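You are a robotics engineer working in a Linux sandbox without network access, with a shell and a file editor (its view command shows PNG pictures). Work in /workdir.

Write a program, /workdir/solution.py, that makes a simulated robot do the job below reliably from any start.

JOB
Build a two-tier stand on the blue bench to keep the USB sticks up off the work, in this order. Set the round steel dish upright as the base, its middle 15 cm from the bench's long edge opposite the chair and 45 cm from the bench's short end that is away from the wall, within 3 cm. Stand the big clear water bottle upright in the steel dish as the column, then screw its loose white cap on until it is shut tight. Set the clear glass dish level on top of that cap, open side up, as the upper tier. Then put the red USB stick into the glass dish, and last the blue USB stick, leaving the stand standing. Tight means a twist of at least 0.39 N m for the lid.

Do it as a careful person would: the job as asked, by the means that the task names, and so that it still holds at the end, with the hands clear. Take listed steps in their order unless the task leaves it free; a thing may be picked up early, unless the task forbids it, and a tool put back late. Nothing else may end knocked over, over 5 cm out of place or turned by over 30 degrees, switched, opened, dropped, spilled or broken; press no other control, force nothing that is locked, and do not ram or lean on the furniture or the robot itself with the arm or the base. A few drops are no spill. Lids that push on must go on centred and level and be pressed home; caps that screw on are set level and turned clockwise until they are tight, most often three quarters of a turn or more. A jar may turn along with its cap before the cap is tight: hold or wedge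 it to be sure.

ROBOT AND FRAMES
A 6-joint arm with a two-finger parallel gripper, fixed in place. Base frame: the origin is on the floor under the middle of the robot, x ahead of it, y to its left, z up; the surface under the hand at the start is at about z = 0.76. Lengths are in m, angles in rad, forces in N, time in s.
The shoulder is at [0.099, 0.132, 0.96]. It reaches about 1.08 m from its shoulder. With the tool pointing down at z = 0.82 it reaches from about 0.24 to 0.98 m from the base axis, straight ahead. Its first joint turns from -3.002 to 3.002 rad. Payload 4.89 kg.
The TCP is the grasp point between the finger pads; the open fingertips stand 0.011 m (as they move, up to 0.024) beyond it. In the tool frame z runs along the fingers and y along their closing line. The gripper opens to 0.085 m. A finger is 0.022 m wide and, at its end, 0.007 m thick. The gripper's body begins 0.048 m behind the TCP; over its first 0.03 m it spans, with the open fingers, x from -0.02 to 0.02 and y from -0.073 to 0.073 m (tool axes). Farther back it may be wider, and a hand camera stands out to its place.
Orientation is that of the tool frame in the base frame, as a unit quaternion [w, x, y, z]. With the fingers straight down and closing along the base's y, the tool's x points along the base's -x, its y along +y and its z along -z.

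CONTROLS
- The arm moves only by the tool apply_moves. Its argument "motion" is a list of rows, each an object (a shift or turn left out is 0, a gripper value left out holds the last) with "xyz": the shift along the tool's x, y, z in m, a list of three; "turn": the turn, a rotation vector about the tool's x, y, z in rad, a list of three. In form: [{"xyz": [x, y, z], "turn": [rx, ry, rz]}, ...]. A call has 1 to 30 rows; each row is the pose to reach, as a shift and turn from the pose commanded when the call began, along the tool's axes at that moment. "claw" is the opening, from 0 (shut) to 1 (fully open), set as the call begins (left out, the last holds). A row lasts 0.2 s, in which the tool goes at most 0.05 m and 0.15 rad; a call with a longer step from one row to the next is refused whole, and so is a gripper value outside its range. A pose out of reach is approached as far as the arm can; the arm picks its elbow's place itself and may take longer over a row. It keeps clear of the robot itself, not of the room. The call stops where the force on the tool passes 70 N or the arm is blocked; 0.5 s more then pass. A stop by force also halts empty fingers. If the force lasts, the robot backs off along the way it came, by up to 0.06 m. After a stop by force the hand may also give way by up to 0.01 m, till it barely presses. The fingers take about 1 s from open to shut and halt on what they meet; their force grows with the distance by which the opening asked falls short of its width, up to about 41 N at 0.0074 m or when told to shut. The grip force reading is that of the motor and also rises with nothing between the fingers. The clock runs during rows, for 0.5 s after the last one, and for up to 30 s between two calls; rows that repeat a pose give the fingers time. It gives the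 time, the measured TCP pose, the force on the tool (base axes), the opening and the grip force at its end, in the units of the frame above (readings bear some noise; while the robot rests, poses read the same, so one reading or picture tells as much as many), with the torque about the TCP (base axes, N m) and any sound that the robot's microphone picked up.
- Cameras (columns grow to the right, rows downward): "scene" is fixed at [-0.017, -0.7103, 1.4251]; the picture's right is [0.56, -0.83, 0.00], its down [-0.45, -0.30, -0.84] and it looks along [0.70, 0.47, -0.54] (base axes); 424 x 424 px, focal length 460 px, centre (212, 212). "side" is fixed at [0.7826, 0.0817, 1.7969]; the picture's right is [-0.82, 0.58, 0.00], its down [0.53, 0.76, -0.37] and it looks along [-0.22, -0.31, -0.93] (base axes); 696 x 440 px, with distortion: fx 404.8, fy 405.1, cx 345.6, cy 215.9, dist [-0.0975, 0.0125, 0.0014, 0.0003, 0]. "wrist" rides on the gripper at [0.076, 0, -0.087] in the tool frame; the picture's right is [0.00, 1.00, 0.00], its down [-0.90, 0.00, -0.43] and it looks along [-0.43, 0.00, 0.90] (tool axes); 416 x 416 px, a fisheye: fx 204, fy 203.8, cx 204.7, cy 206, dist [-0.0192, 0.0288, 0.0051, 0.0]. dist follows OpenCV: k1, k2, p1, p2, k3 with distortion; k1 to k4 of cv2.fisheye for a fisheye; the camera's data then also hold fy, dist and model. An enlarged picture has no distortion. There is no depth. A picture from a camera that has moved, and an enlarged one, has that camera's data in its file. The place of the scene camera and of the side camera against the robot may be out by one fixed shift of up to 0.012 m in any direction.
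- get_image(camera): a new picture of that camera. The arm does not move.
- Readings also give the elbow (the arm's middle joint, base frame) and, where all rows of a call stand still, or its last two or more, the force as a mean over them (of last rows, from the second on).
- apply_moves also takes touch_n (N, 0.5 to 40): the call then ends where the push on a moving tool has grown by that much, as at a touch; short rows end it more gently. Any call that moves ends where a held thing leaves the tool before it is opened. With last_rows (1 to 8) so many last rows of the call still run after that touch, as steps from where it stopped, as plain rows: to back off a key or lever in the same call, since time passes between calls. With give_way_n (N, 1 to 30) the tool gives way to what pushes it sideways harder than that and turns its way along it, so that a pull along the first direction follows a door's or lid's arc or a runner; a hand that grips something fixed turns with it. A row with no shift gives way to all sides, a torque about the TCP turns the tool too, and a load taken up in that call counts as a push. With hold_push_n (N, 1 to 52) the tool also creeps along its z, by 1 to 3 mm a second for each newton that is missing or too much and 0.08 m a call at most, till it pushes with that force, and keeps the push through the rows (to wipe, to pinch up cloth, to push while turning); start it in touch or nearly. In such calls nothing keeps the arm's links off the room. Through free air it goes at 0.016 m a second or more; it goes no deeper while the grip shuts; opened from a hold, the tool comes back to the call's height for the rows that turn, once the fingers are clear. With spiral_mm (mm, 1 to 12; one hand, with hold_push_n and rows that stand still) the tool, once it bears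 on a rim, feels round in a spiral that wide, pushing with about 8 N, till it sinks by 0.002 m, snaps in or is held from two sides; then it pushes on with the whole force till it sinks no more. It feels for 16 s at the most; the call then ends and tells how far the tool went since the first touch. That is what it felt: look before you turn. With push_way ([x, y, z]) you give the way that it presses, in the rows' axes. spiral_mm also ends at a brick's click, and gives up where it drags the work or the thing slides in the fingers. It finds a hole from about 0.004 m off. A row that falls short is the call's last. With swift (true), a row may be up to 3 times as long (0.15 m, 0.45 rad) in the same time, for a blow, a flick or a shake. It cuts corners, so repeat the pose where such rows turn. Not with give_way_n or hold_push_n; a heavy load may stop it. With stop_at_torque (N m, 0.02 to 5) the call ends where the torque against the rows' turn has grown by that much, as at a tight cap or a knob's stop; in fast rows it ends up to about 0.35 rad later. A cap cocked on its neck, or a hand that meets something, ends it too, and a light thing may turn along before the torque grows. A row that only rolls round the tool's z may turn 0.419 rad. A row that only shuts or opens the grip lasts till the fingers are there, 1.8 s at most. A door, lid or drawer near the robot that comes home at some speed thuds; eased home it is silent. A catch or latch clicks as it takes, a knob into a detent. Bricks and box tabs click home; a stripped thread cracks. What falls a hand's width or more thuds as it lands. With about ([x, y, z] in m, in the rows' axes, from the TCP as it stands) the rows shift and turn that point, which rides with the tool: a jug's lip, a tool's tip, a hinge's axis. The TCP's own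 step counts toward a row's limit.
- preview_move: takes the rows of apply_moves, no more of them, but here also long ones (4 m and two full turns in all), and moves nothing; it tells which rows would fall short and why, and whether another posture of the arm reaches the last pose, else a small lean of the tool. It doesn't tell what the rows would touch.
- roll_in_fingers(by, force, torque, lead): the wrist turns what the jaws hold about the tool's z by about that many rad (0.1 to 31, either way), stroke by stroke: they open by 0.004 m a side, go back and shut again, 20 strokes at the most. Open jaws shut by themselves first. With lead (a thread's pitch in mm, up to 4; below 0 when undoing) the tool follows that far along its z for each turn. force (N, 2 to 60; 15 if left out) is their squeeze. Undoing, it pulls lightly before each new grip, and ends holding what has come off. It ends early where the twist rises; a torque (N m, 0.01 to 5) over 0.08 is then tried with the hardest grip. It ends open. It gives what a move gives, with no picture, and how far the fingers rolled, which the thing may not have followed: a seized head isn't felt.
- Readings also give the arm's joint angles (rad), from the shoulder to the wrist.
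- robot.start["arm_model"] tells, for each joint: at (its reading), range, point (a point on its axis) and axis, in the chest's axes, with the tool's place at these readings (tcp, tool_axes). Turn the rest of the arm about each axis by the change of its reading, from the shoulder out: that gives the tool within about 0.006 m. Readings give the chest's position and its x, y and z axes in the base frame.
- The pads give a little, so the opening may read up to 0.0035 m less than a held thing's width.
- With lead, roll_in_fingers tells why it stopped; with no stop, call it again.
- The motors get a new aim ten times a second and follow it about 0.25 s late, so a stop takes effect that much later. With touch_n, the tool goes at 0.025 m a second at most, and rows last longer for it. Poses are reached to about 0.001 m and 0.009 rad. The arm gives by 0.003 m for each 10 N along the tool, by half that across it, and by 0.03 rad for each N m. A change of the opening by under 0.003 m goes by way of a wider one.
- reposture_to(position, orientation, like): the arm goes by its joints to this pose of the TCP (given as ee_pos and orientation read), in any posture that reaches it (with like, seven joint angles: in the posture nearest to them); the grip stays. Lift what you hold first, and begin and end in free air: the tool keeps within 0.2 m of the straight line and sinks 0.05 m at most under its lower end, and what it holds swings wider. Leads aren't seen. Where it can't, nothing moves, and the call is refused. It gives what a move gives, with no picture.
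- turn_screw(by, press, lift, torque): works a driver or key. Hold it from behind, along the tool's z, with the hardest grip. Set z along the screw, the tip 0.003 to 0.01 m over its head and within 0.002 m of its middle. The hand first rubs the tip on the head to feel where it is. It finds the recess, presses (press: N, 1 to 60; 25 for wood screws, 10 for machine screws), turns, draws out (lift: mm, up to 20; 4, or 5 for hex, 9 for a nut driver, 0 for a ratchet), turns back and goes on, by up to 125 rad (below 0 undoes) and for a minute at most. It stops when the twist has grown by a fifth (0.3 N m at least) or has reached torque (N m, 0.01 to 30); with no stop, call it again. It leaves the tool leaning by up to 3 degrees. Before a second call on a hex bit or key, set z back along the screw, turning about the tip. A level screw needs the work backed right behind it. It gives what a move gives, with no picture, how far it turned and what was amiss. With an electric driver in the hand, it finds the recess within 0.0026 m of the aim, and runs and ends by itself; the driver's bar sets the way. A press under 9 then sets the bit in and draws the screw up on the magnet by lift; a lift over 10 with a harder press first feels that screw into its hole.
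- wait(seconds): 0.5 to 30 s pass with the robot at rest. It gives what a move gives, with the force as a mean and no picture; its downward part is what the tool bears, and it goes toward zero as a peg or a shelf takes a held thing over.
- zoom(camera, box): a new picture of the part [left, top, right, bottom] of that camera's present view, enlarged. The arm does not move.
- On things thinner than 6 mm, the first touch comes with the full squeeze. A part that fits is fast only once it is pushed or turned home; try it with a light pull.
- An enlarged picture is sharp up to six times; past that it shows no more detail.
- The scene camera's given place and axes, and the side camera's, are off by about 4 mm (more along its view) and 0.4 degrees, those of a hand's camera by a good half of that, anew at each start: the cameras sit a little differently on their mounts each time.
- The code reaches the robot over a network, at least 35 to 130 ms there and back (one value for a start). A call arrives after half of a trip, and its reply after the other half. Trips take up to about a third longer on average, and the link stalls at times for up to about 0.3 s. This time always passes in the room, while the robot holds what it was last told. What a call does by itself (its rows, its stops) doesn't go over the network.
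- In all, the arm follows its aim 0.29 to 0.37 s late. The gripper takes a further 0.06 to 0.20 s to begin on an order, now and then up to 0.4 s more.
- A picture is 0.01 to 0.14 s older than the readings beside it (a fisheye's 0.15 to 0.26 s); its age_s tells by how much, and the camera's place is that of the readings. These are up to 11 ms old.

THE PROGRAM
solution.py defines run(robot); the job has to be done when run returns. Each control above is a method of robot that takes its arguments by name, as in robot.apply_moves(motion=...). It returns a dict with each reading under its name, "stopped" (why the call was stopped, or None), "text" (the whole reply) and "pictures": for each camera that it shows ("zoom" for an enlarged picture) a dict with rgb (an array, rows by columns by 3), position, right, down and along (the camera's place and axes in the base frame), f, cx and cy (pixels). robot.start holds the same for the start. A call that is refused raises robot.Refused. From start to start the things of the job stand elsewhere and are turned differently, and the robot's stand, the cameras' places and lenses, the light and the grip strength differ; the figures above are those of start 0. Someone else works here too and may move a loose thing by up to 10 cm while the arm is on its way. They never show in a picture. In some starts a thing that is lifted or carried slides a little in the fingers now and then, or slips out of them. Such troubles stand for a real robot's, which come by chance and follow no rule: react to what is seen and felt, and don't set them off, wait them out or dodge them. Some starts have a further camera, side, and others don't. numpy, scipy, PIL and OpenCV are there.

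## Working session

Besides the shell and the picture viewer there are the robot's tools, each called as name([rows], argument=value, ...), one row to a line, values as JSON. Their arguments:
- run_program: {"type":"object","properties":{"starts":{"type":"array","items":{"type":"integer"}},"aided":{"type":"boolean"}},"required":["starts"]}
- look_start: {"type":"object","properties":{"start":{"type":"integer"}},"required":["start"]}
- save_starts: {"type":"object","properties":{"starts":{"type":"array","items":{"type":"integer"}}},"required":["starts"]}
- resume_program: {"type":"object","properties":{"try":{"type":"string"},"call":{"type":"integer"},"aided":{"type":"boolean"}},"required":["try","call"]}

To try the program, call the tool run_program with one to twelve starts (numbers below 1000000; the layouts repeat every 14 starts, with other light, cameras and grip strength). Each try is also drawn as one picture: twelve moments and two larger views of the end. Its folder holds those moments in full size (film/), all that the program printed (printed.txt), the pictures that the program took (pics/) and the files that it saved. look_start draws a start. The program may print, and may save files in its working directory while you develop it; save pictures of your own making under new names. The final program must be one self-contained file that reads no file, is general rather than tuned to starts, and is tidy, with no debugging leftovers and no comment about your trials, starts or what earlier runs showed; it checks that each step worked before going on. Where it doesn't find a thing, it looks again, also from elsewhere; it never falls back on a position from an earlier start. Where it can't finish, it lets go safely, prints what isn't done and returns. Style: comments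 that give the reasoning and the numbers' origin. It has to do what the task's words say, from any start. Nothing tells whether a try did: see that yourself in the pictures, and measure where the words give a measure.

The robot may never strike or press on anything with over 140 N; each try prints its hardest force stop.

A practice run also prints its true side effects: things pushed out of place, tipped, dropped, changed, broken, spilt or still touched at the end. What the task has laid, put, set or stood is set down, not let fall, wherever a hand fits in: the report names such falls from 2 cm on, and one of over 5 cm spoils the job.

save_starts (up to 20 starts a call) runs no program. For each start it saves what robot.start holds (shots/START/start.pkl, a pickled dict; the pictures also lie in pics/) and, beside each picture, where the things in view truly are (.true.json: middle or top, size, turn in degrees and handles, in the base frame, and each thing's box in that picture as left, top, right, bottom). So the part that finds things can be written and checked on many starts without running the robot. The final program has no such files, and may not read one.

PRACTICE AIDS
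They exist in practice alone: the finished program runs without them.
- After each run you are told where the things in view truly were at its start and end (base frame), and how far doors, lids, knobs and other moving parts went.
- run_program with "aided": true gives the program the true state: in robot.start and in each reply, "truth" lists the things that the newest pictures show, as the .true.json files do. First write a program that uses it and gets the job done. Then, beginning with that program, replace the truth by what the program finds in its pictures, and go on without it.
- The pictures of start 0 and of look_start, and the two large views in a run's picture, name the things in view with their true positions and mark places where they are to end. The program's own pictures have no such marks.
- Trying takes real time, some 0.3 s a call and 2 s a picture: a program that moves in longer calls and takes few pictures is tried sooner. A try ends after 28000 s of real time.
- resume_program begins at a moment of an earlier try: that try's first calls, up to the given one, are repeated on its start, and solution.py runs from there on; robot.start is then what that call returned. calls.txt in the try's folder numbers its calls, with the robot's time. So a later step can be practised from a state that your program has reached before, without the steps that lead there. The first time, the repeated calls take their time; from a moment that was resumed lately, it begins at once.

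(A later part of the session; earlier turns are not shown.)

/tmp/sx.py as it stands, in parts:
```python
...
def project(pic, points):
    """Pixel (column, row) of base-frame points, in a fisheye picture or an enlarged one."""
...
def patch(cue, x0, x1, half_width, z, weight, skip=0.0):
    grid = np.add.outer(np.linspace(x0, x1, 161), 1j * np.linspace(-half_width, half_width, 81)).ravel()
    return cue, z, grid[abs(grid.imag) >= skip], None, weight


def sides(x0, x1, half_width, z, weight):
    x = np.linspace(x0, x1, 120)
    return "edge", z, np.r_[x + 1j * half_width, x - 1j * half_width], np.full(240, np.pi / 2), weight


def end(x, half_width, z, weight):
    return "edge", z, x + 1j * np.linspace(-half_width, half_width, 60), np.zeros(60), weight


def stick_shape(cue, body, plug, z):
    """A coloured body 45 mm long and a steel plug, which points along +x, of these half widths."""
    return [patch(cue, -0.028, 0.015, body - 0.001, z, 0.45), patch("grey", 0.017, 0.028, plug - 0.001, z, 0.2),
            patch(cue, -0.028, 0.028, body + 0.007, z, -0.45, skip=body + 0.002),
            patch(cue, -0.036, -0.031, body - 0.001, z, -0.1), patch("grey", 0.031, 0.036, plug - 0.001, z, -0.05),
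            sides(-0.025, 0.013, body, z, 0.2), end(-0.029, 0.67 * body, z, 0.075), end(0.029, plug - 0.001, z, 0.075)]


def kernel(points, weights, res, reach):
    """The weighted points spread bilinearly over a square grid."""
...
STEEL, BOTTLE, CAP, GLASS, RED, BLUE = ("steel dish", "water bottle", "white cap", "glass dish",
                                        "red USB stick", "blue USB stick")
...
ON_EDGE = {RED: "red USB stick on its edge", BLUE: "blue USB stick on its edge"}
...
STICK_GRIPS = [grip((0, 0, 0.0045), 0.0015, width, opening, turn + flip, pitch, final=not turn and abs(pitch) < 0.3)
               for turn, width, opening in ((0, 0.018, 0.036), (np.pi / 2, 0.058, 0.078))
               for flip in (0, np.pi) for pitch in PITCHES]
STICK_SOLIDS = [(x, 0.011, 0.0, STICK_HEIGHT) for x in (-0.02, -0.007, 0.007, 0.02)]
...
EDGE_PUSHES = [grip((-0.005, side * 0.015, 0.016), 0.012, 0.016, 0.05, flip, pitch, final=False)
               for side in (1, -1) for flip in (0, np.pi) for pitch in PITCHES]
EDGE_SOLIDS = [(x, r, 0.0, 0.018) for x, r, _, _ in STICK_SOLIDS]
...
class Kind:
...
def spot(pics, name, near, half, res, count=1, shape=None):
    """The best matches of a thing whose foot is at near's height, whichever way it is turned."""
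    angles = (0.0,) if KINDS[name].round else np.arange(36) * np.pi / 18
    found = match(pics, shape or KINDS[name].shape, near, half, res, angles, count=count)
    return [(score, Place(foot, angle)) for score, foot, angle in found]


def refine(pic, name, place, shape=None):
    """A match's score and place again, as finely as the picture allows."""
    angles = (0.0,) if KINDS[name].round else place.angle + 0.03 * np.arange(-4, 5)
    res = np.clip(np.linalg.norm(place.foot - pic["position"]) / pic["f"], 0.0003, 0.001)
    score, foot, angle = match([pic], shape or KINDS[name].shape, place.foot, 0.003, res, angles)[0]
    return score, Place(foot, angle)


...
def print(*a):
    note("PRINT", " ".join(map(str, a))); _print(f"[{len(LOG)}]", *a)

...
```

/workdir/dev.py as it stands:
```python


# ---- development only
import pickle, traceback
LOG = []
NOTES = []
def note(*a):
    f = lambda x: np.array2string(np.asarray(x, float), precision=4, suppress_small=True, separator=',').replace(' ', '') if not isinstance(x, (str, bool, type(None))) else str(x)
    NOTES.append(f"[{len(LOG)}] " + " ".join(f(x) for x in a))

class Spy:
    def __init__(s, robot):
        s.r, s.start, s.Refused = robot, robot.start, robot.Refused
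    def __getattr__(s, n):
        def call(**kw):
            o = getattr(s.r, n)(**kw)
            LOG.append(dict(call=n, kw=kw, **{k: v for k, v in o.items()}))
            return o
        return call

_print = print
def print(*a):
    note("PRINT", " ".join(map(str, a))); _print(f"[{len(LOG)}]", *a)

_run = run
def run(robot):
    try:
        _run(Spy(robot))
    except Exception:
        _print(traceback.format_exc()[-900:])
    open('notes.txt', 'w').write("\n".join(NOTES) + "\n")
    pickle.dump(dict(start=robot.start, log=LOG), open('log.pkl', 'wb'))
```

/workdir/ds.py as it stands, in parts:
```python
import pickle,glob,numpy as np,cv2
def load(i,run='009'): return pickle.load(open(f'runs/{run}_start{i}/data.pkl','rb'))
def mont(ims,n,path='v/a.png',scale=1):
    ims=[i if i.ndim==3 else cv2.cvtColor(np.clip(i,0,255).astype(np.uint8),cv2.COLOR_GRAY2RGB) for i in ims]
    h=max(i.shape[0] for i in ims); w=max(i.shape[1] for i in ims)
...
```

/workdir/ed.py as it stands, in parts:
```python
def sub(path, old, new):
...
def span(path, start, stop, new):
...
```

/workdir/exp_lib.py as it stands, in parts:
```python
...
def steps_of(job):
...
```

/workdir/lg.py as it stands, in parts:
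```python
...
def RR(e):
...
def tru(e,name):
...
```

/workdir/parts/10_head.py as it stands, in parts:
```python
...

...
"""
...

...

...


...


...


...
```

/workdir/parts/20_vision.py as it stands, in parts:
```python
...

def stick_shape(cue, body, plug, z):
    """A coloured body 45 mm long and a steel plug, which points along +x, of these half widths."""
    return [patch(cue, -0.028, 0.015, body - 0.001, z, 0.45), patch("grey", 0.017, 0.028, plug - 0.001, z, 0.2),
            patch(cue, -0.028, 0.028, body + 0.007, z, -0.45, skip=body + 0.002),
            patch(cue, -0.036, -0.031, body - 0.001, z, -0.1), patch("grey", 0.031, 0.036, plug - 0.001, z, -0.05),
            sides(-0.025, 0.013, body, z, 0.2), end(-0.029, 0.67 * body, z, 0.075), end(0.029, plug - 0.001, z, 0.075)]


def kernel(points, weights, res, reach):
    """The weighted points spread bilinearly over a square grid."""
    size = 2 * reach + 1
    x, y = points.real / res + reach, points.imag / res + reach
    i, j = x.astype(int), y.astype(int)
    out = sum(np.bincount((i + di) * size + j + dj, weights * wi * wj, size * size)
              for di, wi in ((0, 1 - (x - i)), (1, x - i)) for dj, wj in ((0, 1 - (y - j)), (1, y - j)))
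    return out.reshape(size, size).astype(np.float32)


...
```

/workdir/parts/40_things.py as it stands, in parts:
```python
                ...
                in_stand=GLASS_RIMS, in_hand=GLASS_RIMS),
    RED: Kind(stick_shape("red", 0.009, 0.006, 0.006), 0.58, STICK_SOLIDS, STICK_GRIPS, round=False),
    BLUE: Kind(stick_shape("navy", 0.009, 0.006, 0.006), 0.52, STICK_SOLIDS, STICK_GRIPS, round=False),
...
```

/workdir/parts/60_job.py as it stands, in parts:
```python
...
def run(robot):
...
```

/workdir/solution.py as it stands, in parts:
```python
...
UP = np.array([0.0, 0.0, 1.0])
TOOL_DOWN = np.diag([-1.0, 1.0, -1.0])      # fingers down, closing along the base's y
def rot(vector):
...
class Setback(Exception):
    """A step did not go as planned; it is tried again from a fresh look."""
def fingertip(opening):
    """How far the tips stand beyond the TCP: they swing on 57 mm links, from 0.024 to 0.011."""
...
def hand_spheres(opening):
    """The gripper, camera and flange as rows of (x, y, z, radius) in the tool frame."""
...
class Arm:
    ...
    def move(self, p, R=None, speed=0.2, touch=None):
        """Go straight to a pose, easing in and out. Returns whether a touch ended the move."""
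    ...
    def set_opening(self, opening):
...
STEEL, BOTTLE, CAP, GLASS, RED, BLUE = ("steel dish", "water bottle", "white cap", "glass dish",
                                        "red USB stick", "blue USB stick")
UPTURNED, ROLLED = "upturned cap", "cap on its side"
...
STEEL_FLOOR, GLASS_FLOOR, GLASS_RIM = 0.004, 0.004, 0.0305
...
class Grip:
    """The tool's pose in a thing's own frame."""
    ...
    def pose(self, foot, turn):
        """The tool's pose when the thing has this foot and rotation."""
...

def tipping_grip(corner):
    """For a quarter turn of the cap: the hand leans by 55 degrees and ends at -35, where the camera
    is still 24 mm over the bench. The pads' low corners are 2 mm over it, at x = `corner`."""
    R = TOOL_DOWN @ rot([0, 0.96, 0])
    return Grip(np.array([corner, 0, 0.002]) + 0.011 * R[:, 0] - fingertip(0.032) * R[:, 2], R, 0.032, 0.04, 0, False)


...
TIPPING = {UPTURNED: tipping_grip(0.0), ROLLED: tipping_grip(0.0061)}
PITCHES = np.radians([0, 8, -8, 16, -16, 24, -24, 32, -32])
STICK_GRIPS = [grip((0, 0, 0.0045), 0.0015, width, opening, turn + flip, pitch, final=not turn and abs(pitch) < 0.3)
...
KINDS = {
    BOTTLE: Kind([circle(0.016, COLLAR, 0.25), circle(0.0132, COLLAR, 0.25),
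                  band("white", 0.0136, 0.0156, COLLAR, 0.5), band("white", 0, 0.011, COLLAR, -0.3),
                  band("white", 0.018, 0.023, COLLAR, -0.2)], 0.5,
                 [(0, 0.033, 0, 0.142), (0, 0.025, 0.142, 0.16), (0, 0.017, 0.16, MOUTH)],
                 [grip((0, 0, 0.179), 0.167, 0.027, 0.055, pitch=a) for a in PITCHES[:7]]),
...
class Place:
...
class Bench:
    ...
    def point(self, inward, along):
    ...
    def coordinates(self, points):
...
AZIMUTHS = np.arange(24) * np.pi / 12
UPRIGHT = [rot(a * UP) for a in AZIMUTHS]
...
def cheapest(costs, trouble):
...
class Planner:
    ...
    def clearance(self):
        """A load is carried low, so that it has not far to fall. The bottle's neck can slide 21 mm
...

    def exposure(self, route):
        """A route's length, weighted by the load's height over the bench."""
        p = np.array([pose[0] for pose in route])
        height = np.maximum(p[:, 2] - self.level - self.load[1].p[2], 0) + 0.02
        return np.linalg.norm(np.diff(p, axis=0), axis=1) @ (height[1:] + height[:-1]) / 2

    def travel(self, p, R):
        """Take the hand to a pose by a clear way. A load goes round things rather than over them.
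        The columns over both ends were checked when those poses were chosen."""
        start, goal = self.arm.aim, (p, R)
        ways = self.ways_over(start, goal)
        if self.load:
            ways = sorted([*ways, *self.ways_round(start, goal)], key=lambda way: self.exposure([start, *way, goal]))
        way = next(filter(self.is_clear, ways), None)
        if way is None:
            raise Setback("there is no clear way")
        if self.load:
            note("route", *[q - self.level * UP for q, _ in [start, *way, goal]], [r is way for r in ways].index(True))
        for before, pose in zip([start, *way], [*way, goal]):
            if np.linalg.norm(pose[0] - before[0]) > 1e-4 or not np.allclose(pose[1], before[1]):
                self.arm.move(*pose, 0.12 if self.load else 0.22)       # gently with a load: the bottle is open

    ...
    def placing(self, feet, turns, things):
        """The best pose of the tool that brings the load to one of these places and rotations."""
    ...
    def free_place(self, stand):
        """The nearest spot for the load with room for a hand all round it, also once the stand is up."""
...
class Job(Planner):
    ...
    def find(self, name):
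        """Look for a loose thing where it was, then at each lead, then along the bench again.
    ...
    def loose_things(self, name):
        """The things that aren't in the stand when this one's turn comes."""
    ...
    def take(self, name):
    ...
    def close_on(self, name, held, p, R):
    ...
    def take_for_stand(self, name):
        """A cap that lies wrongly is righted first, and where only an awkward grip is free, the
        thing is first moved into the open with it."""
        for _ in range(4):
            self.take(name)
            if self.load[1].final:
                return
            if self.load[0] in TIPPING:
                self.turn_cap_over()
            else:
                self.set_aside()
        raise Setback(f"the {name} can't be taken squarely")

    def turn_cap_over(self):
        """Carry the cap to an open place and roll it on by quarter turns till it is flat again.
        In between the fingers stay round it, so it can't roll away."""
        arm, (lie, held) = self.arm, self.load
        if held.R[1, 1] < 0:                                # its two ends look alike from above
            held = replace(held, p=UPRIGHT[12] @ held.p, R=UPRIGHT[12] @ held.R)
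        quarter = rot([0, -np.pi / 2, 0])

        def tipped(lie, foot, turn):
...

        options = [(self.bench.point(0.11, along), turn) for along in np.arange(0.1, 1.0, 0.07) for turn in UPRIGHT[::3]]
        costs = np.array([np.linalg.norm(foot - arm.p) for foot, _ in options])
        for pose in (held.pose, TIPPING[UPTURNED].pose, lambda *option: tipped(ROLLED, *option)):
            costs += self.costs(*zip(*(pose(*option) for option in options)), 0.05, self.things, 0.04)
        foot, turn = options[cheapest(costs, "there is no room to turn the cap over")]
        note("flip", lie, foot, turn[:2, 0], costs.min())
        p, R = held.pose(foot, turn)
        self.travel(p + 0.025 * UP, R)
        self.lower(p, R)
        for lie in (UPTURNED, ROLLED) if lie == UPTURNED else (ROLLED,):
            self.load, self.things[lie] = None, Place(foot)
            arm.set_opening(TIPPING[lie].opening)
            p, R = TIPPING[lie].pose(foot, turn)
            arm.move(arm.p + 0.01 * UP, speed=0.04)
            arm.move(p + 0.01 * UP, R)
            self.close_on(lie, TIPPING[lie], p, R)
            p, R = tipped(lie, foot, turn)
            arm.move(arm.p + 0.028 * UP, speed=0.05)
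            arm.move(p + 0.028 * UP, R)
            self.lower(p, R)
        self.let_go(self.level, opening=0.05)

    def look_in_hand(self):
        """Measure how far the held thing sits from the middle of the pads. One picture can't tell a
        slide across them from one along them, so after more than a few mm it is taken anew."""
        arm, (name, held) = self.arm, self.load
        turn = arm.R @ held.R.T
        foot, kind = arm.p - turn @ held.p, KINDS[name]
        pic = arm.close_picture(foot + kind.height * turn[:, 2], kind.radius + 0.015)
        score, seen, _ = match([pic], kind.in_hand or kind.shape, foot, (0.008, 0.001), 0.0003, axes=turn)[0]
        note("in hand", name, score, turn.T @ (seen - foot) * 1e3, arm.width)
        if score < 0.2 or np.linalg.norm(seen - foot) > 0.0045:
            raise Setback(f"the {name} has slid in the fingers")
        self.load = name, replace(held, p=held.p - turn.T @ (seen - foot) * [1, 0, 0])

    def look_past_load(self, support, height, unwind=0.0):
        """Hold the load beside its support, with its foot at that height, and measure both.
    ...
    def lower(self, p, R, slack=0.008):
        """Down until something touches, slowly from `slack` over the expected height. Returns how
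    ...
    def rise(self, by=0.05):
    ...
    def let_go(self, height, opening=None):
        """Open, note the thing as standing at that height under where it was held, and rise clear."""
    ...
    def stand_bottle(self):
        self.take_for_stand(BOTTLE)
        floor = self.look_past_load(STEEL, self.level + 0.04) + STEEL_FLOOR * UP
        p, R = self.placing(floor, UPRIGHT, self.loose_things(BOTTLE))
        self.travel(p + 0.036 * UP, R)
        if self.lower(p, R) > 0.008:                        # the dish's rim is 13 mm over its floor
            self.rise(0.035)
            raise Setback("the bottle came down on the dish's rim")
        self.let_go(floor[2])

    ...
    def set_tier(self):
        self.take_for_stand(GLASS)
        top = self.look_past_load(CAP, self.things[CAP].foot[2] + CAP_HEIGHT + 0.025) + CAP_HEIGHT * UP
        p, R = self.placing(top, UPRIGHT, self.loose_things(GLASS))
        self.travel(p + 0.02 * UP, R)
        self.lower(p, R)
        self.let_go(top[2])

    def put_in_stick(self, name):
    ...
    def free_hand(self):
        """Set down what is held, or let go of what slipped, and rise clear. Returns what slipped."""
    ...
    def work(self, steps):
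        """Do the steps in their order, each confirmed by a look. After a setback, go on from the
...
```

run_program(starts=[0,6,8], aided=true)

```text
start 0: the program ran to its end; ended at 765 s after 400 calls; force stops 0; side effects: spirit dish tipped; spirit dish was dropped, not set down; stick was dropped, not set down; stick was dropped, not set down; picture: runs/024_start0/film.png
truly, at the start (base frame, m): steel parts dish middle [0.713, -0.139, 0.768], turned -83.0 degrees; bare bench strip top [0.69, -0.6, 0.76], turned 90.0 degrees; distilled water bottle middle [0.764, 0.024, 0.854], turned -66.0 degrees; glass dish middle [0.616, -0.594, 0.775], turned -82.0 degrees; lid middle [0.67, 0.17, 0.768], turned 90.0 degrees; usb stick middle [0.682, 0.089, 0.764], turned -91.0 degrees; usb stick middle [0.79, -0.262, 0.764], turned 78.0 degrees
truly, at the end (base frame, m): steel parts dish middle [0.713, -0.139, 0.768], turned -83.0 degrees; bare bench strip top [0.69, -0.6, 0.76], turned 90.0 degrees; distilled water bottle middle [0.764, 0.024, 0.854], turned -66.0 degrees; glass dish middle [0.821, -0.38, 0.775], turned 59.0 degrees; lid middle [0.67, 0.17, 0.768], turned 90.0 degrees; usb stick middle [0.701, 0.297, 0.764], turned 6.0 degrees; usb stick middle [0.7, -0.398, 0.764], turned -151.0 degrees; lid middle [0.87, -0.335, 0.878], turned 100.0 degrees; alcohol bottle middle [0.87, -0.335, 0.821], turned 100.0 degrees; lid middle [0.87, -0.52, 0.856], turned 90.0 degrees; frame glue bottle middle [0.87, -0.52, 0.811], turned 90.0 degrees; flux tin lid middle [0.915, -0.42, 0.776], turned 90.0 degrees; flux tin middle [0.915, -0.42, 0.768], turned 90.0 degrees; nylon spudger middle [0.977, -0.48, 0.762], turned 92.0 degrees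; speaker module middle [1.022, -0.385, 0.765], turned 80.0 degrees; opening pick middle [1.025, -0.46, 0.763], turned 140.0 degrees
truly, parts that move: soldering station dial turns from 0 (shut) to 240 (open) degrees: 0 at the start, 0 to 0 on the way, 0 at the end; battery test button slides from 0 (shut) to 2 (open) mm: -0 at the start, -0 to -0 on the way, -0 at the end; straight tweezers leg turns from 0 (shut) to 2 (open) degrees: -0 at the start, -0 to -0 on the way, -0 at the end
[99] DROP red USB stick ([0.795, 0.265, 0.764], 0, 0.1)
[120] DROP blue USB stick ([0.741, -0.406, 0.764], 0, 0.099)
[142] DROP red USB stick ([0.679, 0.258, 0.764], 180, 0.067)
[162] DROP blue USB stick ([0.7, -0.398, 0.764], 180, 0.054)
[182] DROP red USB stick ([0.67, 0.334, 0.764], 180, 0.134)
[199] SETBACK blue USB stick the blue USB stick on its edge did not fall flat
[214] SETBACK blue USB stick the blue USB stick on its edge did not fall flat
[229] SETBACK blue USB stick the blue USB stick on its edge did not fall flat
[244] SETBACK blue USB stick the blue USB stick on its edge did not fall flat
[245] GAVE UP blue USB stick
[263] DROP red USB stick ([0.701, 0.297, 0.764], 180, 0.062)
[280] SETBACK blue USB stick the blue USB stick on its edge did not fall flat
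[295] SETBACK blue USB stick the blue USB stick on its edge did not fall flat
[310] SETBACK blue USB stick the blue USB stick on its edge did not fall flat
[325] SETBACK blue USB stick the blue USB stick on its edge did not fall flat
[326] GAVE UP blue USB stick
[346] DROP glass dish ([0.67, -0.608, 0.775], 0, 0.031)
[368] DROP glass dish ([0.731, -0.55, 0.775], 0, 0.032)
[390] DROP glass dish ([0.821, -0.38, 0.775], 180, 0.233)

start 6: the program ran to its end; ended at 192 s after 109 calls; force stops 0; side effects: none; picture: runs/024_start6/film.png
truly, at the start (base frame, m): steel parts dish middle [0.697, -0.175, 0.768], turned 111.0 degrees; bare bench strip top [0.74, -0.55, 0.76], turned 90.0 degrees; distilled water bottle middle [0.84, 0.08, 0.854], turned 17.0 degrees; glass dish middle [0.678, -0.388, 0.775], turned -20.0 degrees; lid middle [0.72, 0.22, 0.768], turned 90.0 degrees; usb stick middle [0.764, 0.206, 0.764], turned 78.0 degrees; usb stick middle [0.853, -0.187, 0.764], turned 1.0 degrees
truly, at the end (base frame, m): steel parts dish middle [0.697, -0.175, 0.768], turned 111.0 degrees; bare bench strip top [0.74, -0.55, 0.76], turned 90.0 degrees; distilled water bottle middle [0.84, 0.08, 0.854], turned 17.0 degrees; glass dish middle [0.678, -0.388, 0.775], turned -20.0 degrees; lid middle [0.72, 0.22, 0.768], turned 90.0 degrees; usb stick middle [0.761, 0.293, 0.764], turned 146.0 degrees; usb stick middle [0.853, -0.187, 0.764], turned 1.0 degrees; charging pad plug middle [0.925, 0.3, 0.794], turned 90.0 degrees; soldering station plug middle [0.925, 0.16, 0.794], turned 90.0 degrees; charging pad cord middle [1.034, 0.302, 0.774]; soldering station cord middle [1.008, 0.159, 0.781]; solder reel middle [0.93, 0.03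, 0.772], turned 90.0 degrees; soldering station middle [1.125, 0.155, 0.795], turned 90.0 degrees; soldering station dial middle [1.153, 0.175, 0.841], turned to 0.0 degrees (shut 0.0, open 240.0)
truly, parts that move: soldering station dial turns from 0 (shut) to 240 (open) degrees: 0 at the start, 0 to 0 on the way, 0 at the end; battery test button slides from 0 (shut) to 2 (open) mm: -0 at the start, -0 to -0 on the way, -0 at the end; soldering station power switch turns from -12 (shut) to 12 (open) degrees: -12 at the start, -12 to -12 on the way, -12 at the end; straight tweezers leg turns from 0 (shut) to 2 (open) degrees: -0 at the start, -0 to -0 on the way, -0 at the end
Traceback (most recent call last):
  File "solution.py", line 1389, in run
    _run(Spy(robot))
    ~~~~^^^^^^^^^^^^
  File "solution.py", line 1447, in _run
    J.travel(p + 0.24 * UP, R)
    ~~~~~~~~^^^^^^^^^^^^^^^^^^
  File "solution.py", line 754, in travel
    self.arm.move(*pose, 0.12 if self.load else 0.22)       # gently with a load: the bottle is open
    ~~~~~~~~~~~~~^^^^^^^^^^^^^^^^^^^^^^^^^^^^^^^^^^^^
  File "solution.py", line 327, in move
    if self.rows(motion, **options):
       ~~~~~~~~~^^^^^^^^^^^^^^^^^^^
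  File "solution.py", line 305, in rows
    raise Setback("it slipped out of the fingers")
<run_path>.Setback: it slipped out of the fingers

start 8: the program ran to its end; ended at 154 s after 96 calls; force stops 0; side effects: none; picture: runs/024_start8/film.png
truly, at the start (base frame, m): steel parts dish middle [0.792, -0.121, 0.768], turned -123.0 degrees; bare bench strip top [0.74, -0.6, 0.76], turned 90.0 degrees; distilled water bottle middle [0.824, 0.012, 0.854], turned 72.0 degrees; glass dish middle [0.688, -0.343, 0.775], turned 16.0 degrees; lid middle [0.72, 0.17, 0.768], turned 90.0 degrees; usb stick middle [0.69, 0.24, 0.764], turned 104.0 degrees; usb stick middle [0.849, -0.409, 0.764], turned -61.0 degrees; soldering station plug middle [0.925, 0.11, 0.794], turned 90.0 degrees; charging pad plug middle [0.925, 0.25, 0.794], turned 90.0 degrees
truly, at the end (base frame, m): steel parts dish middle [0.792, -0.121, 0.768], turned -123.0 degrees; bare bench strip top [0.74, -0.6, 0.76], turned 90.0 degrees; distilled water bottle middle [0.824, 0.012, 0.854], turned 72.0 degrees; glass dish middle [0.688, -0.343, 0.775], turned 16.0 degrees; lid middle [0.72, 0.17, 0.768], turned 90.0 degrees; usb stick middle [0.752, 0.254, 0.764], turned 107.0 degrees; usb stick middle [0.849, -0.409, 0.764], turned -61.0 degrees; charging pad plug middle [0.925, 0.25, 0.794], turned 90.0 degrees; soldering station plug middle [0.925, 0.11, 0.794], turned 90.0 degrees; charging pad cord middle [1.034, 0.252, 0.774]; soldering station cord middle [1.008, 0.109, 0.781]; solder reel middle [0.93, -0.02, 0.772], turned 90.0 degrees
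truly, parts that move: soldering station dial turns from 0 (shut) to 240 (open) degrees: 0 at the start, 0 to 0 on the way, 0 at the end; battery test button slides from 0 (shut) to 2 (open) mm: -0 at the start, -0 to -0 on the way, -0 at the end; soldering station power switch turns from -12 (shut) to 12 (open) degrees: -12 at the start, -12 to -12 on the way, -12 at the end
Traceback (most recent call last):
  File "solution.py", line 1389, in run
    _run(Spy(robot))
    ~~~~^^^^^^^^^^^^
  File "solution.py", line 1447, in _run
    J.travel(p + 0.24 * UP, R)
    ~~~~~~~~^^^^^^^^^^^^^^^^^^
  File "solution.py", line 754, in travel
    self.arm.move(*pose, 0.12 if self.load else 0.22)       # gently with a load: the bottle is open
    ~~~~~~~~~~~~~^^^^^^^^^^^^^^^^^^^^^^^^^^^^^^^^^^^^
  File "solution.py", line 327, in move
    if self.rows(motion, **options):
       ~~~~~~~~~^^^^^^^^^^^^^^^^^^^
  File "solution.py", line 305, in rows
    raise Setback("it slipped out of the fingers")
<run_path>.Setback: it slipped out of the fingers
```

```bash
cd /workdir && grep "search\|measure" runs/024_start0/notes.txt | sed -n '7,200p' | cut -c1-170 | awk 'NR<=26 || NR>62'; python lg.py 024_start0 pics 165 186 190 145 394 400 349 353
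```

```text
[84] search red USB stick 0.9026 [0.6819,0.0888,0.7594] 4.6986 tick0.90 tick0.33 tick0.32 edge0.70 edge0.35 edge0.31
[88] measure red USB stick 0.9004 [0.6819,0.0888,0.7594] 4.6946
[102] search red USB stick 0.8799 [0.796,0.266,0.7594] 3.5053 tick0.88 tick0.34 tick0.34 edge0.72 edge0.36 edge0.35
[105] search blue USB stick 0.738 [0.7918,-0.2617,0.7594] 1.3798 tick0.74 tick0.47 tick0.36 edge0.64 edge0.46 edge0.38
[109] measure blue USB stick 0.7678 [0.7888,-0.262,0.7594] 1.3492
[123] search blue USB stick 0.7723 [0.7424,-0.4058,0.7594] 0.9962 tick0.77 tick0.26 tick0.23 edge0.65 edge0.28 edge0.26
[126] search red USB stick 0.8714 [0.795,0.2656,0.7594] 3.5113 tick0.87 tick0.43 tick0.42 edge0.67 edge0.41 edge0.40
[131] measure red USB stick 0.9205 [0.7958,0.2652,0.7594] 3.5069
[145] search red USB stick 0.9284 [0.6789,0.2586,0.7594] 3.788 tick0.93 tick0.30 tick0.27 edge0.77 edge0.33 edge0.28
[148] search blue USB stick 0.7383 [0.7436,-0.4055,0.7594] 0.995 tick0.74 tick0.45 tick0.38 edge0.61 edge0.44 edge0.37
[152] measure blue USB stick 0.715 [0.7417,-0.4053,0.7594] 0.9921
[165] search blue USB stick 0.7474 [0.7018,-0.3988,0.7594] 3.6245 tick0.75 tick0.26 tick0.22 edge0.74 edge0.27 edge0.23
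[168] search red USB stick 0.9215 [0.6785,0.2584,0.7594] 3.7956 tick0.92 tick0.28 tick0.27 edge0.77 edge0.30 edge0.27
[172] measure red USB stick 0.8913 [0.6781,0.258,0.7594] 3.7887
[185] search red USB stick 0.9233 [0.6695,0.3351,0.7594] 1.1126 tick0.92 tick0.27 tick0.30 edge0.73 edge0.37 edge0.28
[188] search blue USB stick on its edge 0.7573 [0.7011,-0.398,0.7594] 3.6581 tick0.72 tick0.26 tick0.22 edge0.76 edge0.28 edge0.25
[192] measure blue USB stick on its edge 0.7016 [0.6982,-0.4004,0.7594] 3.605
[199] search blue USB stick on its edge 0.7425 [0.7011,-0.3981,0.7594] 3.6524 tick0.72 tick0.26 tick0.23 edge0.74 edge0.27 edge0.24
[203] search blue USB stick on its edge 0.7436 [0.701,-0.3977,0.7594] 3.658 tick0.72 tick0.26 tick0.24 edge0.74 edge0.25 edge0.26
[207] measure blue USB stick on its edge 0.6973 [0.6983,-0.4005,0.7594] 3.6151
[214] search blue USB stick on its edge 0.7285 [0.7012,-0.398,0.7594] 3.6502 tick0.72 tick0.25 tick0.24 edge0.73 edge0.27 edge0.23
[218] search blue USB stick on its edge 0.7229 [0.7008,-0.3984,0.7594] 3.6515 tick0.71 tick0.28 tick0.22 edge0.72 edge0.27 edge0.25
[222] measure blue USB stick on its edge 0.6992 [0.6983,-0.4008,0.7594] 3.6138
[229] search blue USB stick on its edge 0.7327 [0.7013,-0.3979,0.7594] 3.6558 tick0.73 tick0.27 tick0.24 edge0.73 edge0.27 edge0.23
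[233] search blue USB stick on its edge 0.7396 [0.7016,-0.3977,0.7594] 3.6443 tick0.72 tick0.26 tick0.23 edge0.74 edge0.26 edge0.25
[237] measure blue USB stick on its edge 0.6988 [0.6998,-0.3998,0.7594] 3.6266
```

View /workdir/v/a.png

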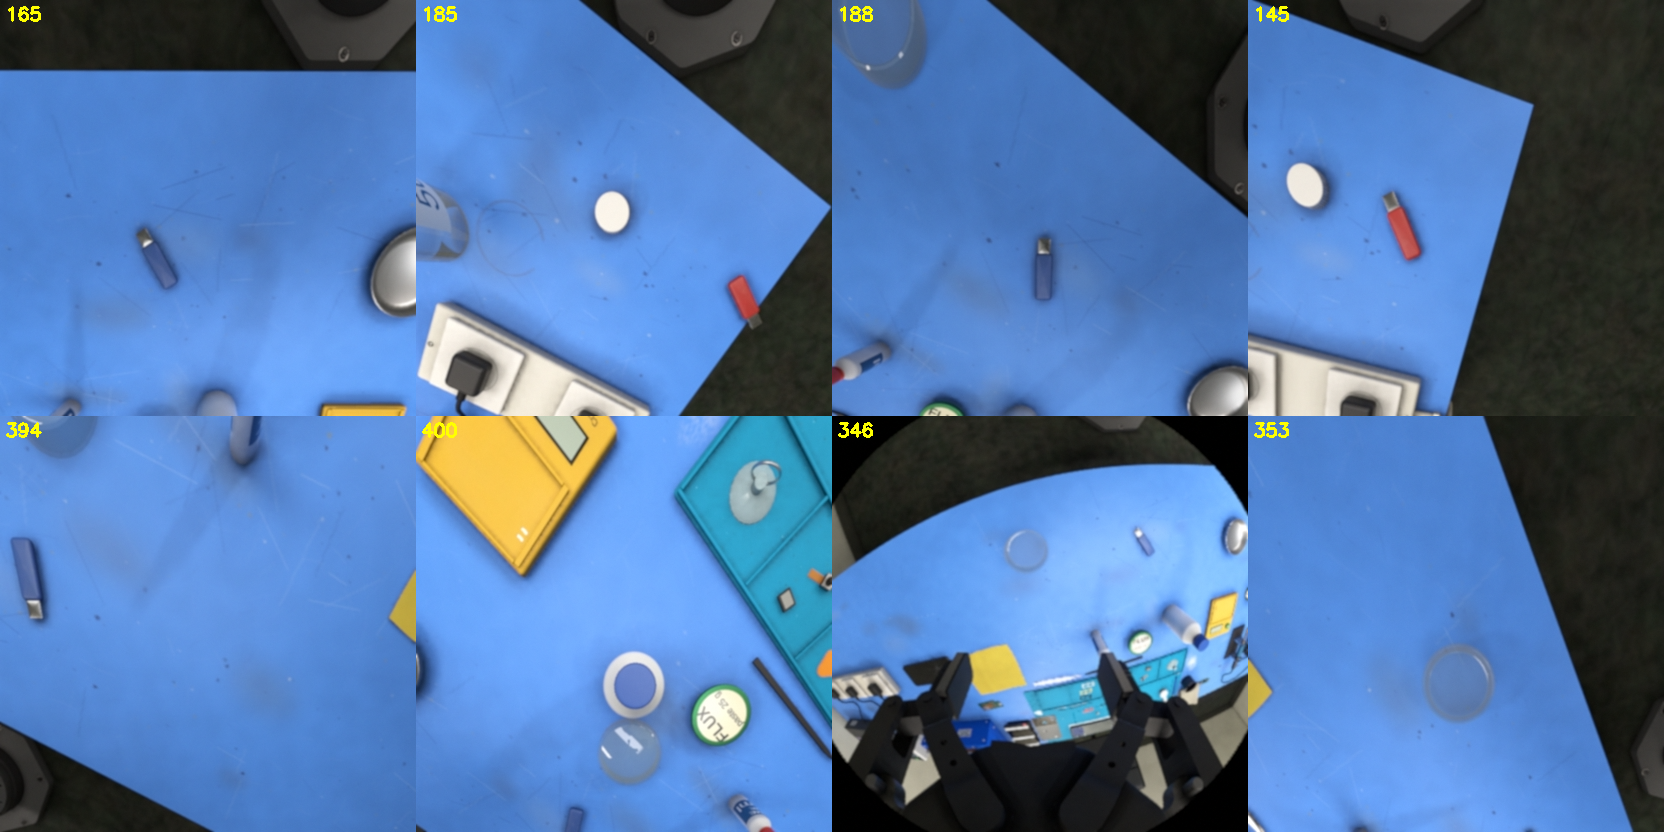

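```bash
cd /workdir && python - <<'E'
import glob,re,numpy as np
for r in sorted(glob.glob('runs/022_start*')+glob.glob('runs/019_start*')):
    L=[l for l in open(r+'/notes.txt') if ' twist ' in l]
    if not L: continue
    v=np.array([[float(x) for x in re.findall(r'-?\d+\.\d*',l)] for l in L])
    print(r[5:],len(v),'F',v[-4:,5].round(0),'M',v[:,8].round(2)[3:])
E
cat > t10.py <<'E'
import sys,pickle,numpy as np,importlib.util,subprocess
from lg import L,RR,tru
subprocess.run('cat parts/*.py > /tmp/cur.py',shell=True); sys.path.insert(0,'/tmp'); import cur as m
def view(D,k):
    e=D[k-1]; return dict(list(e['pictures'].values())[0])
def scores(run,k,name):
    D=L(run)['log'] if run not in C else C[run]; C[run]=D
    pic=view(D,k); ts=tru(D[k-1],'usb stick'); out=[]
    for t in ts:
        near=np.r_[t['centre'][:2],0.76]; px=m.project(pic,near)
        if px.min()<20 or px.max()>396: continue
        s=[m.refine(pic,n,m.spot([pic],n,near,0.012,0.001)[0][1])[0] for n in (name,m.ON_EDGE[name])]
        d=near-pic['position']; out.append((t['tilt'],np.round(s,2).tolist(),round(np.degrees(np.arctan2(np.hypot(*d[:2]),-d[2])))))
    return out
C={}
if __name__=='__main__':
    for k in (233,236,308,311,380): print('edge',k,scores('022_start22',k,m.RED))
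    for k in (84,88,102,145,185): print('red',k,scores('024_start0',k,m.RED))
    for k in (105,109,123,165,188,192,199,214,394): print('blue',k,scores('024_start0',k,m.BLUE))
E
python - <<'E'
import sys; sys.path.insert(0,'/workdir')
from ed import *
span('v', "def stick_shape(cue, body", "def kernel(", '''def flat_stick(cue):
    """A 45 x 18 mm coloured body and a 13 x 12 mm steel plug, which points along +x."""
    z = 0.006
    return [patch(cue, -0.028, 0.015, 0.008, z, 0.45), patch("grey", 0.017, 0.028, 0.005, z, 0.2),
            patch(cue, -0.028, 0.028, 0.016, z, -0.45, skip=0.011),
            patch(cue, -0.036, -0.031, 0.008, z, -0.1), patch("grey", 0.031, 0.036, 0.005, z, -0.05),
            sides(-0.025, 0.013, 0.009, z, 0.2), end(-0.029, 0.006, z, 0.075), end(0.029, 0.005, z, 0.075)]


def stick_on_edge(cue):
    """On its edge the body is 9 mm wide, with bare bench where a flat one would go on."""
    z = 0.012
    return [patch(cue, -0.028, 0.015, 0.004, z, 0.45), patch("grey", 0.017, 0.028, 0.0015, z, 0.2),
            patch(cue, -0.026, 0.013, 0.009, z, -0.55, skip=0.0065), patch("grey", 0.017, 0.028, 0.007, z, -0.2, skip=0.0045),
            patch(cue, -0.036, -0.031, 0.004, z, -0.1), sides(-0.025, 0.013, 0.005, z, 0.35)]


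''')
span('t', '    RED: Kind(stick_shape(', '}\n', '''    RED: Kind(flat_stick("red"), 0.58, STICK_SOLIDS, STICK_GRIPS, round=False),
    BLUE: Kind(flat_stick("navy"), 0.52, STICK_SOLIDS, STICK_GRIPS, round=False),
    ON_EDGE[RED]: Kind(stick_on_edge("red"), 0.58, EDGE_SOLIDS, EDGE_PUSHES, round=False),
    ON_EDGE[BLUE]: Kind(stick_on_edge("navy"), 0.52, EDGE_SOLIDS, EDGE_PUSHES, round=False),
''')
E
python t10.py
```

```text
019_start10 8 F [65. 66. 65. 64.] M [-0.02  0.36  0.51  0.5   0.49]
019_start7 9 F [64. 66. 65. 64.] M [-0.03  0.32  0.42  0.55  0.43  0.42]
022_start20 8 F [64. 64. 64. 66.] M [0.02 0.31 0.44 0.47 0.57]
022_start21 8 F [62. 64. 65. 64.] M [-0.02  0.38  0.49  0.47  0.44]
022_start22 8 F [64. 66. 65. 65.] M [-0.01  0.33  0.46  0.59  0.52]
022_start24 11 F [66. 62. 66. 64.] M [-0.03  0.29  0.44  0.42  0.45  0.44  0.42  0.48]
022_start25 8 F [64. 66. 63. 66.] M [0.   0.35 0.47 0.55 0.5 ]
022_start26 8 F [64. 67. 65. 64.] M [0.   0.35 0.59 0.41 0.48]
022_start27 9 F [64. 63. 67. 65.] M [-0.01  0.26  0.41  0.45  0.5   0.44]
022_start28 8 F [66. 66. 63. 65.] M [0.   0.29 0.5  0.47 0.52]
022_start29 8 F [65. 65. 65. 65.] M [0.02 0.4  0.47 0.46 0.53]
022_start30 9 F [64. 65. 63. 66.] M [-0.02  0.37  0.49  0.43  0.45  0.48]
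022_start31 9 F [66. 63. 65. 64.] M [0.03 0.39 0.4  0.44 0.49 0.47]
edge 233 [(90, [0.46, 0.97], 15)]
edge 236 [(90, [0.51, 0.95], 17)]
edge 308 [(90, [0.46, 0.95], 14)]
edge 311 [(90, [0.5, 0.96], 1)]Traceback (most recent call last):
  File "/workdir/t10.py", line 17, in <module>
    for k in (233,236,308,311,380): print('edge',k,scores('022_start22',k,m.RED))
                                                   ~~~~~~^^^^^^^^^^^^^^^^^^^^^^^
  File "/workdir/t10.py", line 8, in scores
    pic=view(D,k); ts=tru(D[k-1],'usb stick'); out=[]
  File "/workdir/t10.py", line 5, in view
    e=D[k-1]; return dict(list(e['pictures'].values())[0])
                          ~~~~~~~~~~~~~~~~~~~~~~~~~~~~^^^
IndexError: list index out of range
```

```bash
cd /workdir && sed -i 's/,311,380)/,311)/' t10.py && python t10.py | tail -14
```

```text
red 84 [(0, [0.9, 0.4], 0)]
red 88 [(0, [0.9, 0.39], 32)]
red 102 [(0, [0.88, 0.39], 17)]
red 145 [(180, [0.93, 0.46], 12)]
red 185 [(180, [0.93, 0.41], 22)]
blue 105 [(0, [0.74, 0.36], 1)]
blue 109 [(0, [0.76, 0.36], 17)]
blue 123 [(0, [0.77, 0.43], 17)]
blue 165 [(180, [0.75, 0.5], 9)]
blue 188 [(180, [0.71, 0.53], 1)]
blue 192 [(180, [0.83, 0.45], 20)]
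blue 199 [(180, [0.72, 0.51], 1)]
blue 214 [(180, [0.72, 0.5], 0)]
blue 394 [(180, [0.83, 0.66], 29)]
```

```bash
cd /workdir && grep "glass" runs/024_start0/notes.txt | cut -c1-150 | tail -22
```

```text
[333] measure glass dish 0.7946 [0.6159,-0.5937,0.7594] 0.
[336] shut glass dish 0.0691
[346] PRINT DROP glass dish ([0.67, -0.608, 0.775], 0, 0.031)
[350] search glass dish 0.774 [0.6708,-0.6083,0.7594] 0. dish0.77 dish0.28 dish0.24
[353] search glass dish 0.7391 [0.6697,-0.6087,0.7594] 0. dish0.74 dish0.26 dish0.24
[353] grasp glass dish 0.0803 0.
[357] measure glass dish 0.8126 [0.67,-0.6083,0.7594] 0.
[360] shut glass dish 0.0694
[368] PRINT DROP glass dish ([0.731, -0.55, 0.775], 0, 0.032)
[372] search glass dish 0.6891 [0.7307,-0.5501,0.7594] 0. dish0.69 dish0.26 dish0.25
[375] search glass dish 0.7196 [0.7311,-0.5499,0.7594] 0. dish0.72 dish0.28 dish0.25
[375] grasp glass dish 0.0793 0.
[379] measure glass dish 0.827 [0.7311,-0.5504,0.7594] 0.
[382] shut glass dish 0.0691
[390] PRINT DROP glass dish ([0.821, -0.38, 0.775], 180, 0.233)
[394] search glass dish 0.2679 [0.7662,-0.4625,0.7594] 0. dish0.27 dish0.22 dish0.17
[394] search glass dish 0.2182 [0.7424,-0.4712,0.7594] 0. dish0.27 dish0.22 dish0.17
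[394] search glass dish 0.1664 [0.7955,-0.4703,0.7594] 0. dish0.27 dish0.22 dish0.17
[397] search glass dish 0.1946 [0.716,-0.6311,0.7594] 0. dish0.19 dish0.12 dish0.12
[397] search glass dish 0.1189 [0.7447,-0.4769,0.7594] 0. dish0.19 dish0.12 dish0.12
[397] search glass dish 0.1164 [0.5301,-0.5839,0.7594] 0. dish0.19 dish0.12 dish0.12
[400] search glass dish 0.6579 [0.8231,-0.379,0.7594] 0. dish0.66 dish0.48 dish0.43
```

```bash
cd /workdir && cat > /tmp/e4.py <<'E'
import sys; sys.path.insert(0,'/workdir')
from ed import *
span('t', "def tipping_grip(corner):", "PITCHES = ", '''def quarter_turn(width, before, after):
    """The Grips at both ends of a quarter turn of a round thing, whose middle is that high before
    and after. The hand leans by 55 degrees and ends at -35, where the camera is still 24 mm over
    the bench. The pads' corners, 12.6 mm apart in height by then, stay 2 mm over it."""
    R, quarter = TOOL_DOWN @ rot([0, 0.96, 0]), rot([0, -np.pi / 2, 0])
    corner = np.array([max(0, 0.0146 - after), 0, max(0.002 - before, -0.014)])     # from the middle
    p = corner + 0.011 * R[:, 0] - fingertip(width) * R[:, 2]
    return [Grip(turn @ p + middle * UP, turn @ R, width, width + 0.008, 0, False)
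            for turn, middle in ((np.eye(3), before), (quarter, after))]


RIGHTING = {UPTURNED: [quarter_turn(0.032, 0.008, 0.016), quarter_turn(0.032, 0.016, 0.008)],
            ROLLED: [quarter_turn(0.032, 0.016, 0.008)],
            GLASS: [quarter_turn(0.069, 0.015, 0.035), quarter_turn(0.069, 0.035, 0.015)]}
''')
sub('j', '''            if self.load[0] in TIPPING:
                self.turn_cap_over()
''', '''            if self.load[0] in (UPTURNED, ROLLED):
                self.turn_over()
''')
span('j', "    def turn_cap_over(self):", "    def look_in_hand(", '''    def turn_over(self):
        """Carry the cap or the glass dish to an open place and right it by quarter turns. In between
        the fingers stay round it, so it can't roll away."""
        arm, (name, held) = self.arm, self.load
        if held.R[1, 1] < 0:                                # its two ends look alike from above
            held = replace(held, p=UPRIGHT[12] @ held.p, R=UPRIGHT[12] @ held.R)
        options = [(self.bench.point(0.11, along), turn) for along in np.arange(0.1, 1.0, 0.07) for turn in UPRIGHT[::3]]
        costs = np.array([np.linalg.norm(foot - arm.p) for foot, _ in options])
        for stage in (held, *RIGHTING[name][-1]):
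            costs += self.costs(*zip(*(stage.pose(*option) for option in options)), held.opening, self.things, 0.04)
        foot, turn = options[cheapest(costs, f"there is no room to turn the {name} over")]
        note("flip", name, foot, turn[:2, 0], costs.min())
        p, R = held.pose(foot, turn)
        self.travel(p + 0.025 * UP, R)
        self.lower(p, R)
        for before, after in RIGHTING[name]:
            self.load, self.things[name] = None, Place(foot)
            arm.set_opening(before.opening)
            p, R = before.pose(foot, turn)
            arm.move(arm.p + 0.01 * UP, speed=0.04)
            arm.move(p + 0.01 * UP, R)
            self.close_on(name, before, p, R)
            p, R = after.pose(foot, turn)
            arm.move(arm.p + 0.028 * UP, speed=0.05)
            arm.move(p + 0.028 * UP, R)
            self.lower(p, R)
        self.let_go(self.level, opening=held.opening)

''')
sub('j', '''        self.travel(p + 0.02 * UP, R)
        self.lower(p, R)
        self.let_go(top[2])
''', '''        self.travel(p + 0.025 * UP, R)
        # Upside down after a fall it looks the same from above, but it then sinks over the cap.
        depth = GLASS_RIM - GLASS_FLOOR
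        if self.lower(p - depth * UP, R, slack=depth + 0.008) < depth / 2:
            self.rise()
            self.turn_over()
            raise Setback("the glass dish lay upside down")
        self.let_go(top[2])
''')
span('p', "    def exposure(self, route):", "    def travel(", '''    def exposure(self, route):
        """A route's length, weighted by the load's height and by its nearness to the bench's edges."""
        p = np.array([pose[0] for pose in route])
        edge = self.clutter.bench.coordinates(p)[:, :2].min(1)
        risk = (np.maximum(p[:, 2] - self.level - self.load[1].p[2], 0) + 0.02) / np.clip(edge, 0.03, 0.15)
        return np.linalg.norm(np.diff(p, axis=0), axis=1) @ (risk[1:] + risk[:-1]) / 2

''')
sub('j', '''self.look_past_load(STEEL, self.level + 0.04) + STEEL_FLOOR * UP
        p, R = self.placing(floor, UPRIGHT, self.loose_things(BOTTLE))
        self.travel(p + 0.036 * UP, R)
''', '''self.look_past_load(STEEL, self.level + STEEL_FLOOR + over) + STEEL_FLOOR * UP
        p, R = self.placing(floor, UPRIGHT, self.loose_things(BOTTLE))
        self.travel(p + over * UP, R)
''')
sub('j', '''        self.take_for_stand(BOTTLE)
''', '''        self.take_for_stand(BOTTLE)
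        over = KINDS[STEEL].height - STEEL_FLOOR + self.clearance()
''')
E
python /tmp/e4.py
cat > exp_flip2.py <<'E'

def _run(robot):
    J = Job(robot); arm = J.arm
    steps = steps_of(J)
    def stand_on_edge(name):
        J.find(name)
        kind = KINDS[name]; keep = kind.grips
        kind.grips = [g for g in keep if g.width > 0.05]
        J.take(name); kind.grips = keep
        held = J.load[1]
        foot = J.free_place(J.goal)
        turns = [rot(a * UP) @ rot([s * 1.25, 0, 0]) for a in AZIMUTHS for s in (1, -1)]
        turns = [t for t in turns if (t @ held.R)[2, 0] > 0]
        p, R = J.placing(foot + 0.012 * UP, turns, J.things)
        J.travel(p + 0.05 * UP, arm.aim[1]); arm.move(p + 0.05 * UP, R); J.lower(p, R); J.let_go(J.level)
    def upset():
        for f in (lambda: (J.take(GLASS), J.turn_over()), lambda: stand_on_edge(BLUE), lambda: stand_on_edge(RED)):
            for k in range(3):
                try: f(); break
                except Setback as s: print('X', s); J.free_hand()
            print([(t['name'], t['centre'], t['tilt']) for t in LOG[-1].get('truth', []) if t['name'] in ('glass dish', 'usb stick')])
    print(len(J.work(steps[:1] + [('upset', upset, None)] + steps[1:])))
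E
sed -i 's/^        turns = \[t for t in turns if.*$/        turns = [t for t in turns if (t @ held.R)[2, 0] > 0]/' exp_flip2.py
cat parts/*.py dev.py exp_lib.py exp_flip2.py > solution.py; python - <<'E'
import sys; sys.path.insert(0,'/workdir')
import solution as m, numpy as np
np.set_printoptions(precision=4,suppress=True)
for k,v in m.RIGHTING.items():
    for pair in v:
        for g in pair:
            s=m.hand_spheres(g.width); q=g.p+s[:,:3]@g.R.T
            tip=g.p+m.fingertip(g.width)*g.R[:,2]
            print(k,g.p,'lowest sphere',(q[:,2]-s[:,3]).min().round(4),'tip corners',[(tip+d*g.R[:,0])[2].round(4) for d in(.011,-.011)])
E
```

```text
upturned cap [0.0127 0.     0.0243] lowest sphere 0.0031 tip corners [np.float64(0.02), np.float64(0.002)]
upturned cap [-0.0163  0.      0.0287] lowest sphere 0.0048 tip corners [np.float64(0.0034), np.float64(0.016)]
upturned cap [0.0193 0.     0.0243] lowest sphere 0.0031 tip corners [np.float64(0.02), np.float64(0.002)]
upturned cap [-0.0083  0.      0.0273] lowest sphere 0.0034 tip corners [np.float64(0.002), np.float64(0.0146)]
cap on its side [0.0193 0.     0.0243] lowest sphere 0.0031 tip corners [np.float64(0.02), np.float64(0.002)]
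cap on its side [-0.0083  0.      0.0273] lowest sphere 0.0034 tip corners [np.float64(0.002), np.float64(0.0146)]
glass dish [0.0073 0.     0.0206] lowest sphere 0.0031 tip corners [np.float64(0.02), np.float64(0.002)]
glass dish [-0.0056  0.      0.0423] lowest sphere 0.0238 tip corners [np.float64(0.0224), np.float64(0.035)]
glass dish [0.0073 0.     0.0396] lowest sphere 0.0221 tip corners [np.float64(0.039), np.float64(0.021)]
glass dish [-0.0046  0.      0.0223] lowest sphere 0.0038 tip corners [np.float64(0.0024), np.float64(0.015)]
```

```bash
cd /workdir && sed -i 's/if g.width > 0.05\]/if g.width > 0.05 and g.cost > 2.5]/; s/if (t @ held.R)\[2, 0\] > 0\]/if (t @ held.R)[2, 2] < -0.5]/; s/s \* 1.25/s * 1.45/' exp_flip2.py && cat parts/*.py dev.py exp_lib.py exp_flip2.py > solution.py
```

```text
(no output)
```

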